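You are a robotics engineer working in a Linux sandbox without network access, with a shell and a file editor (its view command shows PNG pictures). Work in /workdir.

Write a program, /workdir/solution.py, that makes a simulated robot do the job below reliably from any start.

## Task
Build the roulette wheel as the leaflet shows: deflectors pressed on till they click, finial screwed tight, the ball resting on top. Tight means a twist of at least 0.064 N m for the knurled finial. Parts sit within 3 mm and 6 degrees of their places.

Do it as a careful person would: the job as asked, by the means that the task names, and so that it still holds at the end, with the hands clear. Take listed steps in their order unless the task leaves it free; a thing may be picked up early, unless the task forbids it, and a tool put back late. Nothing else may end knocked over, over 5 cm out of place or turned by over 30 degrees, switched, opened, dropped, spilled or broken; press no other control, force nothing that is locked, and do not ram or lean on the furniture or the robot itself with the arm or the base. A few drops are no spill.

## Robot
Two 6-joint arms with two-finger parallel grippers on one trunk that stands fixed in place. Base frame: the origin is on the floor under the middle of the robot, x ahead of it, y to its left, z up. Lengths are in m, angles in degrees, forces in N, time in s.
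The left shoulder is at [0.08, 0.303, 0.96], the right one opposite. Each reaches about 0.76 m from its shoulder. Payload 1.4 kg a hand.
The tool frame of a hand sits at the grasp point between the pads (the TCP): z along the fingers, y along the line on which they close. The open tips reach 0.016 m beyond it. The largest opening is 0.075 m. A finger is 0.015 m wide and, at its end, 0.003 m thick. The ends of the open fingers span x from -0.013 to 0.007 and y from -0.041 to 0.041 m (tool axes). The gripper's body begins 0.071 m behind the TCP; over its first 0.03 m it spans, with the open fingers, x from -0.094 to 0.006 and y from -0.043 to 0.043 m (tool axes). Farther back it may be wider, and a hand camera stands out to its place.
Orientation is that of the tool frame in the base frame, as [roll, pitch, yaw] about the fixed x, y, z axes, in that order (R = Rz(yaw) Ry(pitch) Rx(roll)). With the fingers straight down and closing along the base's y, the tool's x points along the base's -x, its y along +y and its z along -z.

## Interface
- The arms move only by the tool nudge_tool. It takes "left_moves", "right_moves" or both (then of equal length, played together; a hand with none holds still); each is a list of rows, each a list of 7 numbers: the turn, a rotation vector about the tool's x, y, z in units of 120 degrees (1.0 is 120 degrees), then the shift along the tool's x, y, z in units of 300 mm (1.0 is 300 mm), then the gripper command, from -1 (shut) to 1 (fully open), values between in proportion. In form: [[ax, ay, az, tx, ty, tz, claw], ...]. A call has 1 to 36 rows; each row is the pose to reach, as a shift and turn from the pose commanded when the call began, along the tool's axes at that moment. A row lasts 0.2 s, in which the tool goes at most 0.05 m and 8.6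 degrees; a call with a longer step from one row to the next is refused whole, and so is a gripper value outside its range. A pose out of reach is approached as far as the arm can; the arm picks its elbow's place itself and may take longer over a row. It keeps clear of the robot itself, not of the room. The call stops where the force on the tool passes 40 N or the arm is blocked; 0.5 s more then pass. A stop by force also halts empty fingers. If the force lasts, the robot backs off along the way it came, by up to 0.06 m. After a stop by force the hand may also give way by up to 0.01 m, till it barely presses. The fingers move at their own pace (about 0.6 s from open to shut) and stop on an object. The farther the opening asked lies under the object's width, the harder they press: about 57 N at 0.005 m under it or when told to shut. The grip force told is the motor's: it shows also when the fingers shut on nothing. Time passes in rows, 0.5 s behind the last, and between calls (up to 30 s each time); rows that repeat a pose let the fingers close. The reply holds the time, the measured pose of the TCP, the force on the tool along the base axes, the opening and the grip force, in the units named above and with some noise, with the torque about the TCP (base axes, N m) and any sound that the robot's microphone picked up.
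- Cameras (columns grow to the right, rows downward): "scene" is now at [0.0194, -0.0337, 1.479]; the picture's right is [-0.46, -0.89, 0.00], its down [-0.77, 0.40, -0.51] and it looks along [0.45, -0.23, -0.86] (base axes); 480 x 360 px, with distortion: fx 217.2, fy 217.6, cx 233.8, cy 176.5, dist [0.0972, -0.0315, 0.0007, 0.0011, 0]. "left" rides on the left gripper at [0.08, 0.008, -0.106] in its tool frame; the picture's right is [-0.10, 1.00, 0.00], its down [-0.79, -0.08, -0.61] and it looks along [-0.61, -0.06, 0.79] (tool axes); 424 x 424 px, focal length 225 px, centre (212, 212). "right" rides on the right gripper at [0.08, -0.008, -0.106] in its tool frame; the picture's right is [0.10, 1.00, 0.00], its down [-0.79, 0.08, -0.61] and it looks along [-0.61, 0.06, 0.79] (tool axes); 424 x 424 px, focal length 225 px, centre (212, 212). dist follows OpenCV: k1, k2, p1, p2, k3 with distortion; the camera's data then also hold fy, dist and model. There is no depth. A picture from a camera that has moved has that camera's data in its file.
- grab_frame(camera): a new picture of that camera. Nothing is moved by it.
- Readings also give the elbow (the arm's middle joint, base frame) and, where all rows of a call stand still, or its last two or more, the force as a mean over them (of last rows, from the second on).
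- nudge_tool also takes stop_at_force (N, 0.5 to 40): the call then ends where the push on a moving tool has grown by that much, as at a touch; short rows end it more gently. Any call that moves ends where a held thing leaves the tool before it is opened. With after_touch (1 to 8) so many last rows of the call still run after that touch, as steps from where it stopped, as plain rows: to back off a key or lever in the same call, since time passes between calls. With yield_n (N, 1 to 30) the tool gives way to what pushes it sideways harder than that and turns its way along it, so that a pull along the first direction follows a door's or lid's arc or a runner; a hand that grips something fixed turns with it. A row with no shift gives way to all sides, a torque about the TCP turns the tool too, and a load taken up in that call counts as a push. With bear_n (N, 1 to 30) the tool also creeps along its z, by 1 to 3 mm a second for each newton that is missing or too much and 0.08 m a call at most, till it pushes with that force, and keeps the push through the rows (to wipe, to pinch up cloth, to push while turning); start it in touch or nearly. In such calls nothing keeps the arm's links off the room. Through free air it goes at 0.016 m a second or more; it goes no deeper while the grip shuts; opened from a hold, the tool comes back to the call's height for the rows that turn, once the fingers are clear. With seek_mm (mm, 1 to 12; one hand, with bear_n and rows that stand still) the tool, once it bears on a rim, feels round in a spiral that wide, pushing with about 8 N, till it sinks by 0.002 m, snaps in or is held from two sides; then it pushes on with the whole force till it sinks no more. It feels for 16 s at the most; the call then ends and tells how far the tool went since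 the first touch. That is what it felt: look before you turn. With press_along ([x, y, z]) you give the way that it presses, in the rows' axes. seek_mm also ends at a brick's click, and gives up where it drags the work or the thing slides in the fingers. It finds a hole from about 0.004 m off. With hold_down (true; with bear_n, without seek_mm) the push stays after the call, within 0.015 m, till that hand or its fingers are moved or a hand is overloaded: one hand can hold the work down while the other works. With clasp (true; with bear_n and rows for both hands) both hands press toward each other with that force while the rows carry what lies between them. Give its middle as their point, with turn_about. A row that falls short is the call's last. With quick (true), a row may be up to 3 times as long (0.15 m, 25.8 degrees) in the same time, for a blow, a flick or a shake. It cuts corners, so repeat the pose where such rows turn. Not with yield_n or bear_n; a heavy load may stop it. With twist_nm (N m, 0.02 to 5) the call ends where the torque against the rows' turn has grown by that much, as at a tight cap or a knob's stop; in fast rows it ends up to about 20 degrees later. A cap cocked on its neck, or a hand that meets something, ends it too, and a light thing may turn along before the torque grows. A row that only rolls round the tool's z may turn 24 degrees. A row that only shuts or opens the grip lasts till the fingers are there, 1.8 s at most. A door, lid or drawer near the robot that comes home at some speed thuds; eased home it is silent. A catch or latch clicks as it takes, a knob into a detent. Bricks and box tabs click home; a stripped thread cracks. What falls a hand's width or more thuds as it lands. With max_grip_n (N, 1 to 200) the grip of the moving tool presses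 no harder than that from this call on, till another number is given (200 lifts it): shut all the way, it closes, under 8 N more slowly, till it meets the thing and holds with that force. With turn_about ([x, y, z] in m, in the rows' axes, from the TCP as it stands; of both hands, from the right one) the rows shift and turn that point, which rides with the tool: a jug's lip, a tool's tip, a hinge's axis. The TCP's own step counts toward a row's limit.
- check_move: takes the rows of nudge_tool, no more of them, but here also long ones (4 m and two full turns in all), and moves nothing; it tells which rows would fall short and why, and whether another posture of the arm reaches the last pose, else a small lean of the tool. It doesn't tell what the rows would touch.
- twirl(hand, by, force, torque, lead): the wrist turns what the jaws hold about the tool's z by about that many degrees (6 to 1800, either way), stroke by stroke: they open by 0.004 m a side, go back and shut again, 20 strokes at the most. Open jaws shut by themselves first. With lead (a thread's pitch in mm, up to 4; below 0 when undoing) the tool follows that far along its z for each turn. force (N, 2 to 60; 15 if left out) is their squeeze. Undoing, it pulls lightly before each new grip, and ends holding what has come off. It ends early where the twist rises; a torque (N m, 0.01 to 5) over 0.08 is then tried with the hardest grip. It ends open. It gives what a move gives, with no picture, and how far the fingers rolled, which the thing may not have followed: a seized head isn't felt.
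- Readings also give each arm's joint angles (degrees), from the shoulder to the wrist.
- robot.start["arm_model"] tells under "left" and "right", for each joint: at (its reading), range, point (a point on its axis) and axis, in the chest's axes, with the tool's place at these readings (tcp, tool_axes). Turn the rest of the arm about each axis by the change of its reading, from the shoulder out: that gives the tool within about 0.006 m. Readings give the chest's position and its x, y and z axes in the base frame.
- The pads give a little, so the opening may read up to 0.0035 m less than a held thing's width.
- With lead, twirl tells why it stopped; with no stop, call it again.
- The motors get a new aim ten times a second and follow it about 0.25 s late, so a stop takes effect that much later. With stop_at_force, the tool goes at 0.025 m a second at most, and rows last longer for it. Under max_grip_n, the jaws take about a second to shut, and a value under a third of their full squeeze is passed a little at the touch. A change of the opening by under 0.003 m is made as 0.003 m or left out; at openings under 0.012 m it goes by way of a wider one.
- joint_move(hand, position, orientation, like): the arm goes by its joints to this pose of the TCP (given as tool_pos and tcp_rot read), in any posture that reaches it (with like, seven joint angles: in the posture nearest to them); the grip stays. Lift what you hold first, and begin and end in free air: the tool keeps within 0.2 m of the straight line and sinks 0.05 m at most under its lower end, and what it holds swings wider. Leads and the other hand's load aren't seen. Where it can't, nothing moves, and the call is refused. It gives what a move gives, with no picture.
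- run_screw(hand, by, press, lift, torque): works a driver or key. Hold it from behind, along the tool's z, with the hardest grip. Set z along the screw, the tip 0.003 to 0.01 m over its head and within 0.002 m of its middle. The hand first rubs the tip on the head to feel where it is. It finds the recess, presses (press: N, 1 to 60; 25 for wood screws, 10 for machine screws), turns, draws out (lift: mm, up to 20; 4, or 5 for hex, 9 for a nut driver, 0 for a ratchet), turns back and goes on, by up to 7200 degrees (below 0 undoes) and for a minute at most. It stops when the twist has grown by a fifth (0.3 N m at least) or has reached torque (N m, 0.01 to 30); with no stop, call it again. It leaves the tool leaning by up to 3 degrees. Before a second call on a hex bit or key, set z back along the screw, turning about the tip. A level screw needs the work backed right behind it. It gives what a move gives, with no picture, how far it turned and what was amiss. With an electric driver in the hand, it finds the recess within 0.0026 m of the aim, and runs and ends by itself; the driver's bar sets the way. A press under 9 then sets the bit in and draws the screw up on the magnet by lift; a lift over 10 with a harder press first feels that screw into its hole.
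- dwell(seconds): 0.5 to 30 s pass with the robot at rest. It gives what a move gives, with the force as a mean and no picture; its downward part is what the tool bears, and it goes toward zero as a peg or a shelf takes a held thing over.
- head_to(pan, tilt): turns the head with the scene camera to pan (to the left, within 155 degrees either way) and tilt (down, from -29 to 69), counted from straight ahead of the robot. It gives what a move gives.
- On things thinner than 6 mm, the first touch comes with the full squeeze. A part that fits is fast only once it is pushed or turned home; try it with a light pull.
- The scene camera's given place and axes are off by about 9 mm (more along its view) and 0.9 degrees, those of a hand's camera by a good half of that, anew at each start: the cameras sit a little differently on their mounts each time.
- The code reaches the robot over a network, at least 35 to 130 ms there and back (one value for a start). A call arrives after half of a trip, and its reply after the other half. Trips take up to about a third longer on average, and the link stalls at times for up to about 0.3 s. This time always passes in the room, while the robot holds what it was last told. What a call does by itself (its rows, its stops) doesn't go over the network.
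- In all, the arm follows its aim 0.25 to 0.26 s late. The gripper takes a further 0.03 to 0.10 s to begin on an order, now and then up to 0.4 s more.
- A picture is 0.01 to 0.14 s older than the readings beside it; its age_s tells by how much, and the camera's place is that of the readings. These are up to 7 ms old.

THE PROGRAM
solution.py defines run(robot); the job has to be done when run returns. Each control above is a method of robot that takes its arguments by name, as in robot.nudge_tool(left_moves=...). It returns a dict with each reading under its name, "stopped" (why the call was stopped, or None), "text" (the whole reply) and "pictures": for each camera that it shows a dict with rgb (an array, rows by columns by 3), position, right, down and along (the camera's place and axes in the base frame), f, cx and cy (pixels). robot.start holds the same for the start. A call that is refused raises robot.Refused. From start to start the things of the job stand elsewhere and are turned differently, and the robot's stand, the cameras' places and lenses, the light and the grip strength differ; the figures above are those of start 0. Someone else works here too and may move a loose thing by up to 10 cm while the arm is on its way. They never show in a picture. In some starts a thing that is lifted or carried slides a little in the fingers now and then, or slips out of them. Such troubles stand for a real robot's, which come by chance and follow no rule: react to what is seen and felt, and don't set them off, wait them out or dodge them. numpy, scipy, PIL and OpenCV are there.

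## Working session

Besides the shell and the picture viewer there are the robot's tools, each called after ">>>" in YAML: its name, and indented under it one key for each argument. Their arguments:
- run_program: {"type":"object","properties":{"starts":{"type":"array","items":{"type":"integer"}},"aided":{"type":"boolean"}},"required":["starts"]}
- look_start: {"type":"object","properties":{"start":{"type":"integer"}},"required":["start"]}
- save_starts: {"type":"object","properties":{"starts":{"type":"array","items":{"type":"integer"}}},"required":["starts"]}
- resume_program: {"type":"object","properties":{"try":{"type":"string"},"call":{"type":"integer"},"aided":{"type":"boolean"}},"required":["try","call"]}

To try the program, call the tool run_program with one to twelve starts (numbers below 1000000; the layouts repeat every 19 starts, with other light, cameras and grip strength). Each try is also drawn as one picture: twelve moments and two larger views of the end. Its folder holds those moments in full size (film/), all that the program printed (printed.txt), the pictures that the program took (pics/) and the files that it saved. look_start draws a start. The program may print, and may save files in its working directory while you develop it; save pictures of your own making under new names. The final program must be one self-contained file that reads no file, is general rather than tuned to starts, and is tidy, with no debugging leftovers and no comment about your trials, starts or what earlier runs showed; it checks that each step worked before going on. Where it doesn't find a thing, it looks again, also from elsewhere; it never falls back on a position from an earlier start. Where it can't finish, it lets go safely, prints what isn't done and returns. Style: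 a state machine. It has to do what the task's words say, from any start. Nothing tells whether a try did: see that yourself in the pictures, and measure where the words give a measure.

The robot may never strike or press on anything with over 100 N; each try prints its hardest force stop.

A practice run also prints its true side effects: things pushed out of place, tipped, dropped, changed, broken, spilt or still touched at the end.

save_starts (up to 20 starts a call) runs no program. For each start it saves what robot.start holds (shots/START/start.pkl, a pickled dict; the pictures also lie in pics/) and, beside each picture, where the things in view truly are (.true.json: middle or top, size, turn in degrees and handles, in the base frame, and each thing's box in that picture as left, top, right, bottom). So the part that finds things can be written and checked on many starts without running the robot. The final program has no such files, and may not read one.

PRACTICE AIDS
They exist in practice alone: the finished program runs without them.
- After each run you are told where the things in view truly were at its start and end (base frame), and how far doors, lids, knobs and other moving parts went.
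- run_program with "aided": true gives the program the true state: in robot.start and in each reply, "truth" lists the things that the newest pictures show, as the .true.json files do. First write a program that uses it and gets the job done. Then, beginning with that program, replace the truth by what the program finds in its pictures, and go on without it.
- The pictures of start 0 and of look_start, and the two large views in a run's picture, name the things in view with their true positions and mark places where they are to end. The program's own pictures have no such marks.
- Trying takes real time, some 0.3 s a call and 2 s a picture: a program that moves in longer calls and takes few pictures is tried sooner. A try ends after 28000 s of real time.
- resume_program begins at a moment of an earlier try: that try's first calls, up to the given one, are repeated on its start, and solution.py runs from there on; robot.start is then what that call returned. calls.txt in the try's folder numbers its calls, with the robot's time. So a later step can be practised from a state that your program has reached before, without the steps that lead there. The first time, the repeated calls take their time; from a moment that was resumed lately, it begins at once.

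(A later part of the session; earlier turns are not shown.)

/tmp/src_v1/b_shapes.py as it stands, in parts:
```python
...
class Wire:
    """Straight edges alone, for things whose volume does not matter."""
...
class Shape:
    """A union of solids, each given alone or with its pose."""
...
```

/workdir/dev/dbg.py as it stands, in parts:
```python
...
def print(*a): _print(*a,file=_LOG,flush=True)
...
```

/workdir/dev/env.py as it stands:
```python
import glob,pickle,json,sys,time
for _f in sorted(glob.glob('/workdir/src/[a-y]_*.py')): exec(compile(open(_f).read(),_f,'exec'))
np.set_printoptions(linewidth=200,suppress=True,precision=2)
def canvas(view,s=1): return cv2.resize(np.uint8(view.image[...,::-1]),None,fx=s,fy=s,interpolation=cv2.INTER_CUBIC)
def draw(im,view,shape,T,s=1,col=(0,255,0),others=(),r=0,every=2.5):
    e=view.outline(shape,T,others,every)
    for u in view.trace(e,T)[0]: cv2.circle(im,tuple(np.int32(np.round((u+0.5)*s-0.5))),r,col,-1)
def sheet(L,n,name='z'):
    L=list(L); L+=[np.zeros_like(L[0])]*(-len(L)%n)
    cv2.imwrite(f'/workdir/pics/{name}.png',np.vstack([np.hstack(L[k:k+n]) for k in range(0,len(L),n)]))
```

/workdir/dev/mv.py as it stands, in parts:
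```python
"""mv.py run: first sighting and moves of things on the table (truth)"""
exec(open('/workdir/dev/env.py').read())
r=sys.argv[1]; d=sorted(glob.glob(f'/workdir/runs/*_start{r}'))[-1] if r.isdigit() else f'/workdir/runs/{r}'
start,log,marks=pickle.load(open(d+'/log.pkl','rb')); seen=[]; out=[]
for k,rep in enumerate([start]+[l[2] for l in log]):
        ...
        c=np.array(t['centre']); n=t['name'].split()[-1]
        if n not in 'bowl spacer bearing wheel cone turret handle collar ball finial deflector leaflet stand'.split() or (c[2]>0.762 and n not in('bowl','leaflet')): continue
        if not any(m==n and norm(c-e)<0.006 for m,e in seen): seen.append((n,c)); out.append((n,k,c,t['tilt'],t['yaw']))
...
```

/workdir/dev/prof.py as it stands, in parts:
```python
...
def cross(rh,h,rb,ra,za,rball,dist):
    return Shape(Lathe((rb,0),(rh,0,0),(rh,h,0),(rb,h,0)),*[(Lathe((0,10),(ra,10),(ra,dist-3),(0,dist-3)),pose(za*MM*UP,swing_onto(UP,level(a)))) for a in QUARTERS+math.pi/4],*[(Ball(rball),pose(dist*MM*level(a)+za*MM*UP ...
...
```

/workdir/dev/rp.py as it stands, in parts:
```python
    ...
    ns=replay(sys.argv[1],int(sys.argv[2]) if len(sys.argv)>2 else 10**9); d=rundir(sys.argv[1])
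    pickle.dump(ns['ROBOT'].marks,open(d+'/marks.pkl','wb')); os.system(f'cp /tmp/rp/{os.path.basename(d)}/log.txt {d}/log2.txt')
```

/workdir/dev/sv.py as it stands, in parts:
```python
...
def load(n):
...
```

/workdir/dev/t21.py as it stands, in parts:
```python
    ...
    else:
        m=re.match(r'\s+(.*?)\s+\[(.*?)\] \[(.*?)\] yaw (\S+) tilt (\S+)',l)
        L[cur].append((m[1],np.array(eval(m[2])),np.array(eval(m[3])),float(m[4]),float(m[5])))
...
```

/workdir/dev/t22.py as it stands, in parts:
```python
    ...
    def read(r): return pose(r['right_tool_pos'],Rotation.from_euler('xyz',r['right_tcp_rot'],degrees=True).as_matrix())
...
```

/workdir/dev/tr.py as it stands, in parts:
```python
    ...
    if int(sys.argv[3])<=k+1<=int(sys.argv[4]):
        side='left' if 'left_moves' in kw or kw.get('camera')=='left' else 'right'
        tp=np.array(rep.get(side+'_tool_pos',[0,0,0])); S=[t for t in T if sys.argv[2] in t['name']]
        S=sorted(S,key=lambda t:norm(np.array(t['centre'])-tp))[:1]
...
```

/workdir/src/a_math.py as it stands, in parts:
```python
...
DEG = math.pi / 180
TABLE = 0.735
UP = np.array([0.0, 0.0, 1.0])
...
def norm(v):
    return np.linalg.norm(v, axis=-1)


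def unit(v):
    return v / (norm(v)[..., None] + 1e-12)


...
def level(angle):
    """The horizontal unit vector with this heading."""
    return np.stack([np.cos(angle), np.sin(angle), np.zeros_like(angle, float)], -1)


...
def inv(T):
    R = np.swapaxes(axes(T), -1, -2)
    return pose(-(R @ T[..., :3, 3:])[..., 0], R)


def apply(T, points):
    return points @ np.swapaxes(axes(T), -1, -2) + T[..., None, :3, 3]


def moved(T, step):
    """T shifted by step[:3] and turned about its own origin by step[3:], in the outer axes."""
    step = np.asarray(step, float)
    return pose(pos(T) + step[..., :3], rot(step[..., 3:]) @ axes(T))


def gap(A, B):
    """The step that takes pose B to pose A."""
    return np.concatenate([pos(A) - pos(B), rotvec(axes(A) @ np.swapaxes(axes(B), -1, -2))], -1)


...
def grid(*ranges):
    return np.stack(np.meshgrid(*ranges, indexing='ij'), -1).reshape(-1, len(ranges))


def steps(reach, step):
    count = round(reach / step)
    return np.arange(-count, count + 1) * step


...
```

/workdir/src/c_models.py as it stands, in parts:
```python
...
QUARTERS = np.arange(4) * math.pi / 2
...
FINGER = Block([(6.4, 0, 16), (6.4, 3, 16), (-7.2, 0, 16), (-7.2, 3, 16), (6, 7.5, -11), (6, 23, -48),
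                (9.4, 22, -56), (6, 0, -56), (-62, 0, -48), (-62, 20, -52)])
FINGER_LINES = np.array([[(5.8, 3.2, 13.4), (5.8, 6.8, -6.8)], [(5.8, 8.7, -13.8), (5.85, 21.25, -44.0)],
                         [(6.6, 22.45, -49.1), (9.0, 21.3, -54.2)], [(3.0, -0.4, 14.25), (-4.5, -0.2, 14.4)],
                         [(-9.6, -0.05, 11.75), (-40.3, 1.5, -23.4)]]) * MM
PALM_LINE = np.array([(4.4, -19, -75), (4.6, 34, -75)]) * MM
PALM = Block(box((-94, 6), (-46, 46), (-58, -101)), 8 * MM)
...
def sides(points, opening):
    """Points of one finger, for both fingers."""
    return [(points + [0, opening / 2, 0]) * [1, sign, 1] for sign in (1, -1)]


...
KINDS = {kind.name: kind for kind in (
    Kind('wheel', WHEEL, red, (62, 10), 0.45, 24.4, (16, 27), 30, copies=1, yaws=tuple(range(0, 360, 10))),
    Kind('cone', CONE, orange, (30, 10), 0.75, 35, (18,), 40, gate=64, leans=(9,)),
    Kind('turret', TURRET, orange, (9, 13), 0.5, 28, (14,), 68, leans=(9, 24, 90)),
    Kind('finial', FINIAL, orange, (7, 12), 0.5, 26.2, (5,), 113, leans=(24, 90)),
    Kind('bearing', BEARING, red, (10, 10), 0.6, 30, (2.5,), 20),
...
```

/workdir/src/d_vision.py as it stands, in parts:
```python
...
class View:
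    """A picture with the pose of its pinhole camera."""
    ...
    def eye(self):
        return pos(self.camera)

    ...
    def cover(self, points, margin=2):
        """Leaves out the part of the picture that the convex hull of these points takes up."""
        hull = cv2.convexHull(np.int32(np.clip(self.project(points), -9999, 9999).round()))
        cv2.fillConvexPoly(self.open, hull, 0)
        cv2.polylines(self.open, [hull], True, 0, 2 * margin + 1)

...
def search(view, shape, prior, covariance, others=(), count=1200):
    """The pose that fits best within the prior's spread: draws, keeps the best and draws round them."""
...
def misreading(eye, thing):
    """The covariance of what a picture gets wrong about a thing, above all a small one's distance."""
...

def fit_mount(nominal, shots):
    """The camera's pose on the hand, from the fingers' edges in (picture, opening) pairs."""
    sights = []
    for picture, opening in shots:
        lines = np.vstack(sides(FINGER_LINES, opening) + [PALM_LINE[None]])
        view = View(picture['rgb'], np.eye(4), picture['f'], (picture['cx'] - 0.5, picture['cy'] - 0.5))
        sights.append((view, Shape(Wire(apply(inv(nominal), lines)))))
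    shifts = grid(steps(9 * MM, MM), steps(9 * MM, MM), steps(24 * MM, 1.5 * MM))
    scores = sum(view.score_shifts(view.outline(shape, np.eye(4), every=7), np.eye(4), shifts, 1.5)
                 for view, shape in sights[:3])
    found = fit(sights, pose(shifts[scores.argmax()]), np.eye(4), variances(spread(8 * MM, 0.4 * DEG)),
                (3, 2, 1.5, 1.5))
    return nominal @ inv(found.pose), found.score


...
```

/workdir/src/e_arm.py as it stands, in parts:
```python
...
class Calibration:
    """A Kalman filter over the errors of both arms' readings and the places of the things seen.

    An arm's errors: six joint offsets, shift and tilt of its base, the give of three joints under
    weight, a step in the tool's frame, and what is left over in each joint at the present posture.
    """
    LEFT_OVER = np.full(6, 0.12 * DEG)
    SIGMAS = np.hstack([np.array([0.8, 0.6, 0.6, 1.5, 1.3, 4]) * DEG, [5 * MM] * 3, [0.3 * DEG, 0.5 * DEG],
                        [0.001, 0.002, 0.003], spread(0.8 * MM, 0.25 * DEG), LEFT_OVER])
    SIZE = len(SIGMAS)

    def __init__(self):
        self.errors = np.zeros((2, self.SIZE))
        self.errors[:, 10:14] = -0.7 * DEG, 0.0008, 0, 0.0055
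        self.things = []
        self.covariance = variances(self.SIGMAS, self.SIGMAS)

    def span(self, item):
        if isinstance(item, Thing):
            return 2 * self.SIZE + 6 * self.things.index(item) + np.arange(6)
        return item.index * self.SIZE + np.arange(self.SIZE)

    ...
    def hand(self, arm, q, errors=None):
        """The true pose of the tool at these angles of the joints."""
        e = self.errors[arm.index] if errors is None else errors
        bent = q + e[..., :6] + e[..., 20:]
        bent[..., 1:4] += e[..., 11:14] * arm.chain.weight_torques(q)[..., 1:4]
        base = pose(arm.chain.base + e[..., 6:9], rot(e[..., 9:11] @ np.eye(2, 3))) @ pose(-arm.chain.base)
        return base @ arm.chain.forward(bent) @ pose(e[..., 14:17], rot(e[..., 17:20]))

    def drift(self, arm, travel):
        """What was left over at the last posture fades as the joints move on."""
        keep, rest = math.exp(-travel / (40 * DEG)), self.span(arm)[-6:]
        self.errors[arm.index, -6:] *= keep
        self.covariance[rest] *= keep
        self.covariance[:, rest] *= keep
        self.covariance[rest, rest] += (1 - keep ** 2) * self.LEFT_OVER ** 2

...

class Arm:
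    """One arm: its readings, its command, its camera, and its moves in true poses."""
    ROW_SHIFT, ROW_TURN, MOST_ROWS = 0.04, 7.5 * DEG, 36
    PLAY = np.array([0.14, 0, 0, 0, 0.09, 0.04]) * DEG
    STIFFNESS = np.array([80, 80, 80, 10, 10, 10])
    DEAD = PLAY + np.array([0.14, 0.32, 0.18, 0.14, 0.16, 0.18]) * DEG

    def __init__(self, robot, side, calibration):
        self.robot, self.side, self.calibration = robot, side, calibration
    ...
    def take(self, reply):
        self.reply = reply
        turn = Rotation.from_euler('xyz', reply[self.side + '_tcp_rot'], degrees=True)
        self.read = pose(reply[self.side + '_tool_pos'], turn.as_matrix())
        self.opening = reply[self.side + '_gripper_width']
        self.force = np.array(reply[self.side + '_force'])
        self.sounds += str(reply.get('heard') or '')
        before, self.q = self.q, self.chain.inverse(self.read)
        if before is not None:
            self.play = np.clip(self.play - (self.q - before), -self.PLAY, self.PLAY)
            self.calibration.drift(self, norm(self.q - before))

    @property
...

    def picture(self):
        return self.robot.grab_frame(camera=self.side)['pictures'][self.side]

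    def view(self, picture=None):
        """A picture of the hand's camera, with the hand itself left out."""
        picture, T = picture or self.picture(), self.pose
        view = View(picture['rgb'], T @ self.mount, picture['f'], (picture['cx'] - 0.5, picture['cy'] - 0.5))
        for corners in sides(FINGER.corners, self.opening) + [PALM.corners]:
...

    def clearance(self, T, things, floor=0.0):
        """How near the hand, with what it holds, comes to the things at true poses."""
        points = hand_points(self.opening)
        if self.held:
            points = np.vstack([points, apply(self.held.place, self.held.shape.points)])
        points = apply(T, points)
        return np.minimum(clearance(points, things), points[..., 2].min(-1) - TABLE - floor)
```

View /workdir/pics/z.png

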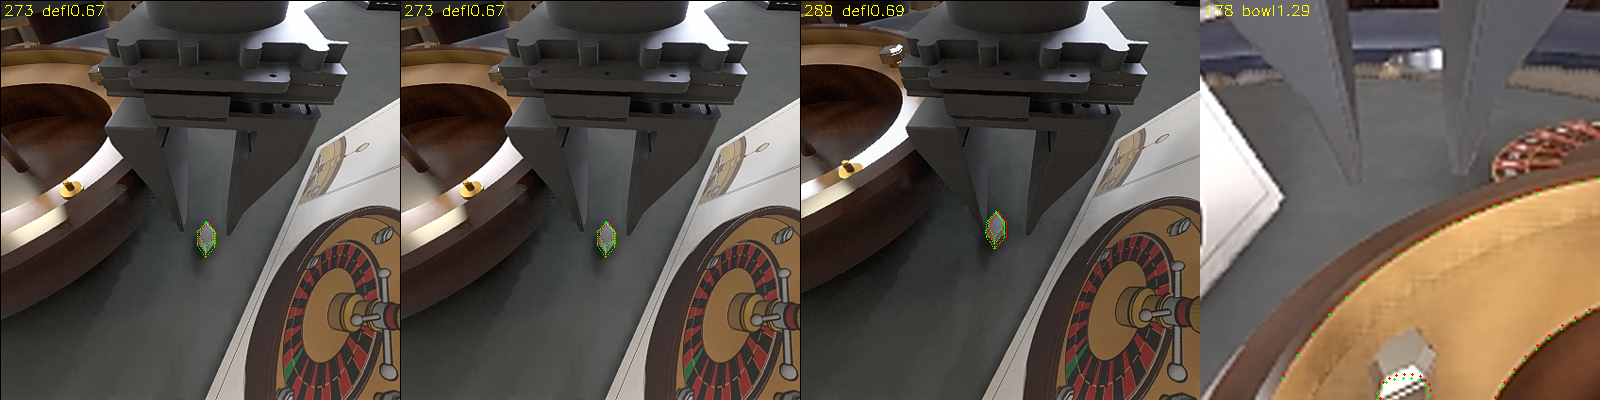

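```bash
cd /workdir && cat > dev/eng.py <<'EOF'
"""true offsets at first 'lower' of each engage try, in the hand's horizontal axes (x toward the camera)"""
exec(open('/workdir/dev/env.py').read())
import re,os
for d in sorted(glob.glob(sys.argv[1])):
    start,log,_=pickle.load(open(d+'/log.pkl','rb')); f=d+'/log2.txt' if os.path.exists(d+'/log2.txt') else d+'/log.txt'
    L=open(f).read().split('\n'); out=[]; name=''
    for i,l in enumerate(L):
        if l.startswith('carry'): name=l.split()[1]
        if l.startswith('STATE FIT'): out.append([])
        if l.startswith('lower') and L[i-1].startswith(('aligned','   HEARD')) and name==sys.argv[2] and len(out[-1])<4:
            k=int(l.split('#')[1]); est=np.array(re.search(r'\[(.*?)\]',l).group(1).split(),float)
            n,kw,r,_=log[k-1]; side='left' if 'left_moves' in kw else 'right'
            bw=[t for q in log[:k] for t in q[2].get('truth') or [] if 'bowl' in t['name']][-1]
            S=sorted([t for t in r['truth'] if name in t['name']],key=lambda t:norm(np.subtract(t['centre'],r[side+'_tool_pos'])))
            if not S: continue
            c=np.array(S[0]['centre']); goals=np.array(bw['centre'])+(0.104 if name=='deflector' else 0)*level(QUARTERS+bw['yaw']*DEG); e=(c-goals[norm(goals-c).argmin()])*[1,1,0]
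            if norm(e)>0.02: continue
            R=Rotation.from_euler('xyz',r[side+'_tcp_rot'],degrees=True).as_matrix(); x=unit(R[:,0]*[1,1,0]); y=np.cross(x,UP)
            K=KINDS[name]; h=(c[2]-TABLE-K.seat-K.height/2)*1e3
            out[-1].append(f"[{e@x*1e3:4.1f},{e@y*1e3:4.1f} h{h:4.1f}|est {est@x:4.1f},{est@y:4.1f} h{est[2]:4.1f}]")
    print(os.path.basename(d))
    for o in [o for o in out if o][:5]: print('  ',' '.join(o))
EOF
python3 dev/eng.py '/workdir/runs/03[12]*' deflector
```

```text
031_start16
   [-1.0, 1.0 h 5.7|est -0.5, 0.4 h 5.3] [ 0.0, 0.0 h-0.3|est -0.3,-1.5 h-1.1]
   [-1.0,-1.0 h 4.7|est  0.1,-0.7 h 5.5]
   [ 1.0, 1.0 h 4.7|est  0.2, 0.5 h 3.8] [ 0.0, 0.0 h-0.3|est -1.3,-1.6 h-1.0]
   [ 2.1, 1.9 h 5.7|est -0.2, 2.3 h 4.9] [ 1.1, 1.9 h 5.7|est -0.2, 1.9 h 4.5] [ 1.1, 0.9 h 4.7|est -0.1, 0.8 h 3.5] [ 0.0, 0.0 h-0.3|est -1.2,-1.7 h-3.3]
031_start4
   [-0.1, 1.4 h 4.7|est  0.4,-0.0 h 4.2]
   [-0.1, 0.4 h 0.7|est  1.0,-0.5 h 2.2] [-0.1, 0.4 h-0.3|est  0.7, 0.3 h 0.7]
   [ 0.5, 0.9 h 4.7|est  0.1, 0.8 h 4.5] [-0.4,-0.2 h-0.3|est -0.7,-0.3 h-0.2]
   [ 0.4, 0.2 h 4.7|est -0.1, 0.3 h 5.3] [ 1.4, 0.2 h-0.3|est  1.4,-1.2 h-0.4]
032_start10
   [ 1.0,-1.6 h 5.7|est -0.0,-1.2 h 4.0] [ 2.0,-1.6 h 5.7|est -0.2,-0.4 h 4.3] [-0.0,-3.6 h 5.7|est -0.9,-2.3 h 4.6] [ 2.0,-1.6 h 5.7|est -0.1,-0.6 h 4.0]
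   [ 1.5, 2.0 h 5.7|est -0.3, 1.8 h 5.0] [ 1.6, 1.0 h 5.7|est -0.4, 1.0 h 4.5] [ 0.6,-0.1 h-0.3|est -2.3,-1.0 h-1.6]
032_start13
   [ 0.7, 0.0 h 1.7|est -1.2, 0.4 h 0.7] [-0.0,-0.7 h-0.3|est -0.1, 1.0 h-3.0]
   [ 0.7, 0.1 h 5.7|est -1.8,-0.5 h 5.5] [ 0.7, 0.1 h-0.3|est -1.2, 0.2 h-2.1]
   [ 0.7,-0.0 h 1.7|est -0.7, 0.2 h 1.1] [ 0.1,-0.8 h-0.3|est  1.4, 1.0 h-3.4]
032_start15
   [ 0.0, 0.0 h 2.7|est -0.6,-0.2 h 0.8] [ 0.0, 0.0 h-0.3|est -1.7,-1.6 h-3.4]
032_start17
   [-0.0, 0.0 h 4.7|est -0.4,-0.2 h 3.4] [-0.0, 0.0 h-0.3|est -0.6, 0.9 h-1.9]
   [-2.0, 1.1 h 5.7|est -0.3, 0.2 h 5.9] [-2.0, 1.1 h 5.7|est -0.5, 0.7 h 6.3] [-1.0, 1.0 h 4.7|est  0.1, 0.5 h 5.5] [-0.9, 1.1 h 4.7|est  1.1, 1.0 h 5.5]
   [-1.0, 1.0 h 5.7|est  0.4, 0.6 h 5.7] [ 0.0, 0.0 h-0.3|est  1.2,-1.5 h-0.4]
   [ 0.0, 0.0 h 1.7|est -0.6, 0.1 h 1.4] [ 0.0, 0.0 h-0.3|est -1.5,-1.1 h-1.1]
032_start3
   [-0.1,-0.4 h-0.3|est -0.1,-0.2 h 0.4]
   [-0.9, 1.7 h 4.7|est -0.4, 0.8 h 4.1] [-0.0, 0.6 h-0.3|est  0.3,-0.7 h-0.8]
   [ 0.5,-1.0 h 0.7|est  0.2,-0.8 h-0.8] [ 0.5,-1.0 h-0.3|est -1.5,-0.0 h-1.9]
   [ 1.1,-2.2 h 5.7|est -0.5,-1.6 h 4.0] [-0.6, 0.0 h-0.3|est -0.4, 0.2 h-2.1]
032_start8
   [-1.1, 0.9 h 4.7|est -0.2, 0.9 h 4.9] [ 0.0, 0.0 h-0.3|est  1.4,-0.0 h-0.5]
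   [-0.0,-0.0 h 0.7|est -0.2,-0.3 h 1.1] [-0.0,-0.0 h-0.3|est  0.6, 0.2 h-0.7]
   [ 0.0, 0.0 h 4.7|est  0.1, 0.5 h 3.4]
   [ 4.0, 0.0 h 5.7|est  1.0,-0.5 h 4.5] [ 2.0,-2.0 h 5.7|est -0.3,-2.4 h 4.5] [ 3.0, 0.1 h 5.7|est  0.0,-0.3 h 4.8] [ 3.0,-1.9 h 5.7|est -0.0,-1.8 h 4.6]
   [ 3.0,-1.0 h 5.7|est  0.4,-1.2 h 4.2] [ 3.0, 1.0 h 5.7|est  0.1, 0.8 h 5.1] [ 3.0,-2.0 h 5.7|est  0.5,-1.8 h 5.1] [ 4.0,-1.0 h 5.7|est  0.1,-1.6 h 4.5]Traceback (most recent call last):
  File "/workdir/dev/eng.py", line 12, in <module>
    n,kw,r,_=log[k-1]; side='left' if 'left_moves' in kw else 'right'
             ~~~^^^^^
IndexError: list index out of range
```

```bash
cd /workdir && sed -n '1,8p;303,312p' runs/032_start8/calls.txt | cut -c1-150; cp solution.py /tmp/sol_dbg.py; cat > solution.py <<'EOF'
import numpy as np
def run(robot):
    def show(tag,r):
        T=[t for t in r.get('truth',[]) if 'defl' in t['name'] and t['centre'][0]>0.5]
        B=[t for t in r.get('truth',[]) if 'bowl' in t['name']]
        print(tag,r['clock'],r['right_tool_pos'],r['right_force'],r.get('heard'),r['stopped'],[(t['centre'],t['tilt']) for t in T+B])
    show('start',robot.start)
    r=robot.nudge_tool(right_moves=[[0,0,0,0,0,0,-1]]*4,bear_n=16,seek_mm=5)
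    show('seek',r); print(r['text'][:600])
    r=robot.nudge_tool(right_moves=[[0,0,0,0,0,0,-1]]*2)
    show('still',r)
EOF
```

```text
1 1.4 s nudge_tool
2 4.2 s nudge_tool
3 5.6 s nudge_tool
4 8.4 s nudge_tool
5 9.6 s head_to
6 9.7 s grab_frame
7 13.2 s nudge_tool
8 13.3 s grab_frame
303 481.5 s nudge_tool
304 482.3 s nudge_tool
305 483.1 s nudge_tool
306 484.0 s nudge_tool
307 484.8 s nudge_tool
308 486.6 s nudge_tool
309 493.6 s nudge_tool
310 495.2 s nudge_tool
311 495.3 s grab_frame
312 496.4 s nudge_tool
```

>>> resume_program:
  try: "032_start8"
  call: 308
  aided: true

```text
start 8: the program ran to its end; ended at 505 s after 2 calls; force stops 0; side effects: rw deflector2 is still touched; picture: runs/033_start8/film.png
truly, at the start (base frame, m): roulette bowl middle [0.425, -0.33, 0.797], turned -90.0 degrees; white spacer middle [0.314, -0.624, 0.741], turned 161.0 degrees; ball bearing middle [0.322, -0.503, 0.74], turned 180.0 degrees; numbered wheel middle [0.526, -0.684, 0.752], turned -3.0 degrees; wooden cone middle [0.364, -0.064, 0.749], turned -120.0 degrees; brass turret middle [0.505, 0.145, 0.754], turned -130.0 degrees; cross handle middle [0.482, 0.142, 0.74], turned -163.0 degrees; red collar middle [0.551, -0.038, 0.738], turned 138.0 degrees; roulette ball middle [0.374, -0.513, 0.753], turned -61.0 degrees; knurled finial middle [0.464, -0.119, 0.747], turned -117.0 degrees; diamond deflector middle [0.548, -0.084, 0.74], turned -164.0 degrees; diamond deflector middle [0.507, 0.007, 0.74], turned -85.0 degrees; ball stand middle [0.374, -0.513, 0.741], turned -61.0 degrees; roulette leaflet middle [0.738, -0.345, 0.868], turned -86.0 degrees
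truly, at the end (base frame, m): roulette bowl middle [0.424, -0.33, 0.797], turned -90.0 degrees; white spacer middle [0.314, -0.624, 0.741], turned 161.0 degrees; numbered wheel middle [0.526, -0.684, 0.752], turned -3.0 degrees; wooden cone middle [0.364, -0.064, 0.749], turned -120.0 degrees; brass turret middle [0.505, 0.145, 0.754], turned -130.0 degrees; cross handle middle [0.482, 0.142, 0.74], turned -163.0 degrees; red collar middle [0.551, -0.038, 0.738], turned 138.0 degrees; knurled finial middle [0.464, -0.119, 0.747], turned -117.0 degrees; diamond deflector middle [0.424, -0.434, 0.79], turned 91.0 degrees; diamond deflector middle [0.529, -0.334, 0.796], turned 88.0 degrees; diamond deflector middle [0.424, -0.226, 0.79], turned -90.0 degrees; roulette leaflet middle [0.738, -0.345, 0.868], turned -86.0 degrees
start 486.6 [0.5295, -0.331, 0.8107] [1.2, -0.5, 4.7] None None [([0.424, -0.33, 0.797], 0)]
seek 503.6 [0.5308, -0.3279, 0.8098] [-4.3, 0.2, 9.9] None None [([0.424, -0.33, 0.797], 0)]
clock: 503.6
left_tool_pos: [0.1743, 0.4629, 1.0721]
left_tcp_rot: [-179.7, 20.1, -125.1]
left_force: [-0.9, 0.3, 0.7]
left_mean force: [0.06, 0.07, 0.02]
left_ft_torque: [0.0, 0.01, -0.02]
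left_gripper_width: 0.0749
left_gripper_force: 0.1
left_joint angles: [-55.1, -20.3, 0.0, 99.4, 80.8, 89.7, -0.2]
left_elbow: [0.019, 0.2411, 1.208]
right_tool_pos: [0.5308, -0.3279, 0.8098]
right_tcp_rot: [178.6, -0.8, -90.0]
right_force: [-4.3, 0.2, 9.9]
right_mean force: [-2.26, 1.12, 8.75]
right_ft_torque: [-0.03, 0.04, -0.01]
right_gripper_width: 0.0114
right_gripper_force: 55.7
right_joint angles: [2.
still 504.6 [0.5308, -0.3279, 0.8098] [-3.6, 0.4, 9.2] None None [([0.424, -0.33, 0.797], 0)]
```

```bash
cd /workdir && for n in finial spacer bearing wheel cone turret cross collar; do echo $n; for r in 031_start16 031_start4 032_start3; do python3 dev/eng.py "/workdir/runs/$r" $n | tail -n+2; done; done; grep -E "^(stroke|ends)" runs/032_start3/log2.txt | cut -c1-120; grep -A22 "carry finial" runs/032_start3/log2.txt | grep -E "^(lower|feel)" | cut -c1-100
```

```text
finial
   [ 0.0, 0.0 h 7.0|est -2.1,-0.5 h 4.8]
   [ 3.1, 0.4 h11.0|est  0.4,-0.1 h 8.2]
   [ 2.0,-0.2 h11.0|est -1.1, 0.2 h 8.6] [ 3.0,-0.4 h11.0|est -0.1,-0.0 h 8.7] [ 0.0, 0.0 h 6.0|est -2.7, 0.0 h 4.5]
spacer
   [-1.0, 0.0 h108.1|est -0.6,-0.2 h107.4]
   [-1.2,-0.8 h107.1|est -0.9,-0.1 h107.2]
   [-0.1,-1.0 h107.1|est -0.7,-0.4 h106.7]
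bearing
   [ 0.0, 0.0 h94.0|est  0.8, 0.3 h94.0]
   [-1.0, 0.2 h95.0|est  0.4,-0.2 h96.0]
   [ 0.0, 0.0 h93.0|est  0.3, 0.1 h93.1]
wheel
   [ 0.5,-0.9 h87.0|est -1.4,-1.1 h86.3]
   [ 0.9, 0.3 h85.0|est  0.0,-0.2 h84.8]
   [ 1.7, 1.4 h84.0|est  0.2, 0.7 h84.5]
cone
   [-4.0, 0.2 h24.0|est -4.1,-0.3 h23.6] [ 0.0, 0.0 h16.0|est -0.4, 0.3 h15.8]
   [-1.0, 0.2 h16.0|est  0.0,-0.3 h16.0]
   [-1.0, 0.1 h16.0|est -0.5, 0.8 h16.6]
turret
   [ 2.0,-0.1 h49.5|est  0.6, 0.0 h46.6]
   [ 2.0,-0.4 h48.5|est  0.3,-0.2 h46.8]
   [ 1.9,-1.2 h50.5|est -0.4,-0.0 h46.9]
cross
   [ 1.0,-0.0 h27.0|est -1.3, 0.3 h24.2]
   [ 1.9, 2.1 h23.0|est -0.8, 0.6 h22.6]
   [ 0.9,-1.1 h27.0|est -1.8,-0.6 h23.6]
collar
   [ 1.0, 1.0 h12.5|est -2.5, 0.5 h12.7]
   [ 0.2, 1.0 h13.5|est -0.8, 0.3 h13.5]
   [ 2.0,-0.2 h12.5|est  0.2,-0.0 h10.9]
ends 100.00 -100.00 #553
stroke 0.00 -99.62 99.62 [ 0.19 -0.71  4.25] [ 2.2 -0.2  2.3] [-0.01, 0.24, 0.03] None snap #554
stroke 99.45 -99.11 298.18 [0.33 0.62 5.76] [ 0.8 -0.9  2.7] [-0.02, 0.14, 0.01] None snap #559
stroke 99.46 -99.61 497.26 [0.22 0.15 5.07] [ 0.5 -1.2  4. ] [-0.02, 0.13, 0.03] None snap #564
stroke 99.55 -99.11 695.92 [0.69 1.04 5.46] [-0.1 -1.7  2.8] [-0.05, 0.09, 0.01] None snap #569
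stroke 99.25 -99.31 894.48 [0.39 0.26 4.07] [-0.7 -1.1  3.3] [-0.03, 0.06, 0.07] None snap #574
stroke 99.26 -98.81 1092.55 [0.87 1.19 2.37] [ 0.8 -0.2  1.9] [-0.04, 0.08, -0.01] None snap #578
stroke 99.65 -99.01 1291.21 [0.67 1.27 2.59] [ 2.2 -0.3  2.2] [0.03, 0.06, 0.04] None snap #583
stroke 99.75 -99.30 1490.27 [0.53 0.95 2.37] [1.2 0.6 2.4] [-0.02, 0.13, 0.04] None snap #587
stroke 99.26 -99.11 1688.63 [0.37 0.02 1.67] [ 1.2 -0.7  3. ] [0.03, 0.19, 0.02] None snap #592
stroke 99.56 -99.21 1887.40 [0.41 0.42 1.39] [ 1.4 -0.1  1.8] [-0.02, 0.07, 0.01] None snap #597
stroke 99.45 -99.01 2085.86 [0.62 0.85 0.39] [ 2.5 -0.6  1. ] [-0.01, 0.13, 0.03] None snap #602
stroke 99.55 20.30 2165.12 [1.38 1.09 2.26] [ 0.9  0.8 -1. ] [-0.06, -0.04, -0.11] stopped in row 13 (right hand): the t
stroke 100.76 86.70 2179.18 [ 0.41  0.1  -0.31] [ 1.2 -0.4  1.2] [-0.01, 0.02, -0.07] stopped in row 4 (right hand): the
lower 3.30 [1.12 0.08 8.56] [-0.6  0.5  3.8] snap None #540
feel [1.08 0.39 8.66] [-1.2 -0.6  2.4] snap #541
lower 16.00 [ 0.34  0.48 15.99] [ 1.2 -0.2 -1.1] snap None #542
lower 3.30 [ 0.06 -0.03  8.71] [1.5 0.2 5.4] snap None #547
feel [-0.11 -0.15  8.9 ] [-0.6  0.2  2.3] snap #548
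lower 16.00 [-0.63  0.3  15.07] [ 0.1  0.8 -1.6] snap None #549
lower 3.30 [ 2.65 -0.27  4.48] [ 1.4 -0.6  0.6] snap None #553
```

```bash
cd /workdir && git init -q 2>/dev/null; printf 'runs\npics\nshots\nstart0\n__pycache__\n*.pkl\n' > .gitignore; git add -A >/dev/null 2>&1; git -c user.name=a -c user.email=a@b commit -qm "before survey rework" ; ls runs/030_start31 runs/029_start27 | head -20; ls runs | grep -c .; cat > /tmp/p.py <<'EOF'
import re
def sub(f,a,b,n=1):
    s=open(f).read(); assert s.count(a)>=1,(f,a[:60]); assert n==0 or s.count(a)==1,('many',a[:60]); open(f,'w').write(s.replace(a,b))
def between(f,a,b,new):
    s=open(f).read(); i=s.index(a); j=s.index(b,i+1) if b else len(s); open(f,'w').write(s[:i]+new+s[j:])
EOF
cp /tmp/p.py dev/p.py; cat > /tmp/e.py <<'EOF'
exec(open('/workdir/dev/p.py').read())
f='src/e_arm.py'
sub(f,"np.array([0.8, 0.6, 0.6, 1.5, 1.3, 4]) * DEG","np.array([0.8, 0.6, 0.6, 2.5, 1.5, 4]) * DEG")
sub(f,"        self.things = []\n","        self.things, self.postures = [], np.zeros((2, 6))\n")
between(f,"    def drift(self","class Arm:",'''    def visit(self, arm, q):
        """Turns to another posture: what was left over at the last one fades as the joints move on."""
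        keep, rest = math.exp(-norm(q - self.postures[arm.index]) / (40 * DEG)), self.span(arm)[-6:]
        self.postures[arm.index] = q
        self.errors[arm.index, -6:] *= keep
        self.covariance[rest] *= keep
        self.covariance[:, rest] *= keep
        self.covariance[rest, rest] += (1 - keep ** 2) * self.LEFT_OVER ** 2

    def slopes(self, view, thing):
        """How a thing seems to step in a view with each of the unknowns."""
        hands = self.hand(view.arm, view.links, self.errors[view.arm.index] + 1e-5 * np.eye(self.SIZE))
        slopes = np.zeros((6, len(self.covariance)))
        slopes[:, self.span(view.arm)] = gap(view.hand @ inv(hands) @ thing.pose, thing.pose).T / 1e-5
        slopes[:, self.span(thing)] = np.eye(6)
        return slopes

    def doubt(self, view, thing):
        """How far from its pose a thing may seem to be in a view."""
        view.recall()
        slopes = self.slopes(view, thing)
        return slopes @ self.covariance @ slopes.T + misreading(view.eye, thing)

    def learn(self, view, thing, found):
        """Takes in a fit that began from the thing's pose and its doubt."""
        doubt = self.doubt(view, thing)
        gain = self.covariance @ self.slopes(view, thing).T @ np.linalg.inv(doubt)
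        change = gain @ gap(found.pose, thing.pose)
        self.covariance -= gain @ (doubt - found.covariance) @ gain.T
        self.errors += change[:2 * self.SIZE].reshape(2, -1)
        for other, step in zip(self.things, change[2 * self.SIZE:].reshape(-1, 6)):
            if other.place is not None and not other.carrier:
                other.place = moved(other.place, step)
        view.recall()

    def save(self):
        return self.errors.copy(), self.covariance.copy(), self.postures.copy(), [t.place for t in self.things]

    def restore(self, saved):
        self.errors, self.covariance, self.postures, places = saved
        for thing, place in zip(self.things, places):
            thing.place = place


class HandView(View):
    """A picture of a hand's camera, which keeps the posture that it was taken in."""

    def __init__(self, arm, picture):
        super().__init__(picture['rgb'], None, picture['f'], (picture['cx'] - 0.5, picture['cy'] - 0.5))
        self.arm, self.links, self.opening = arm, arm.links, arm.opening
        self.recall()

    def recall(self):
        """Brings the camera's pose up to date with the calibration."""
        self.arm.calibration.visit(self.arm, self.links)
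        self.hand = self.arm.calibration.hand(self.arm, self.links)
        self.camera = self.hand @ self.arm.mount

    def without_hand(self):
        self.recall()
        for corners in sides(FINGER.corners, self.opening) + [PALM.corners]:
            self.cover(apply(self.hand, corners))
        self.fields = {}
        return self


''')
sub(f,'''            self.calibration.drift(self, norm(self.q - before))
''','''        self.calibration.visit(self, self.links)
''')
between(f,"    def picture(self)","    def clearance(self",'''    def picture(self):
        return HandView(self, self.robot.grab_frame(camera=self.side)['pictures'][self.side])

    def view(self):
        return self.picture().without_hand()

''')
f='src/d_vision.py'
between(f,"def fit_mount","    shifts = grid(steps(9",'''def fit_mount(nominal, views):
    """The camera's pose on the hand, from the fingers' edges in its views."""
    sights = []
    for view in views:
        lines = np.vstack(sides(FINGER_LINES, view.opening) + [PALM_LINE[None]])
        sights.append((View(view.image, np.eye(4), view.focal, view.centre), Shape(Wire(apply(inv(nominal), lines)))))
''')
EOF
python3 /tmp/e.py; cat dev/x9.py | head -50
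```

```text
runs/029_start27:
calls.txt
film
film.png
pics
printed.txt
solution.py
survey.pkl

runs/030_start31:
calls.txt
film
film.png
pics
printed.txt
solution.py
survey.pkl
74

def run(robot):
    robot=Rec(robot)
    try:
        b=setup(robot); arm=b.arms[1]; b.calibrate(arm); arm.set_opening(0)
        P=apply(b.bowl.pose,np.array([[-0.58,0.25,0]]))[0]; yaw=heading(P-arm.chain.base); print('spot',P,norm((P-arm.chain.base)[:2]))
        for pitch,roll in ((30,0),(45,0),(52,0),(58,0),(64,0),(70,0),(80,0),(64,20),(64,-20),(70,45),(70,-45),(70,90),(80,90),(30,0)):
            R=hand_axes(yaw,pitch*DEG)@rot(roll*DEG*UP); H=pose(P-TIP*R[:,2],R); H=raised(H,TABLE-apply(H,hand_points(0))[:,2].min())
            b.travel(arm,raised(H,0.05)); arm.settle(raised(H,0.025),0.0015)
            for h in range(15,-45,-10):
                T=raised(H,h*MM); arm.line(T,touching=True,pace=0.15); e=gap(arm.pose,T)/spread(MM,DEG); Q=apply(arm.pose,hand_points(0))
                if e[2]>5 or norm(e[3:])>1.2: break
            trace('CAM',pitch,roll,'true pitch',math.acos(-arm.pose[2,2])/DEG,'tcp',(pos(arm.pose)[2]-TABLE)/MM,'model',(Q[:,2].min()-TABLE)/MM,hand_points(0)[Q[:,2].argmin()]/MM,e,arm.force)
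            arm.line(raised(H,0.05))
    except Exception: traceback.print_exc()
    robot.save(); print(' '*1600)bash: git: command not found
```

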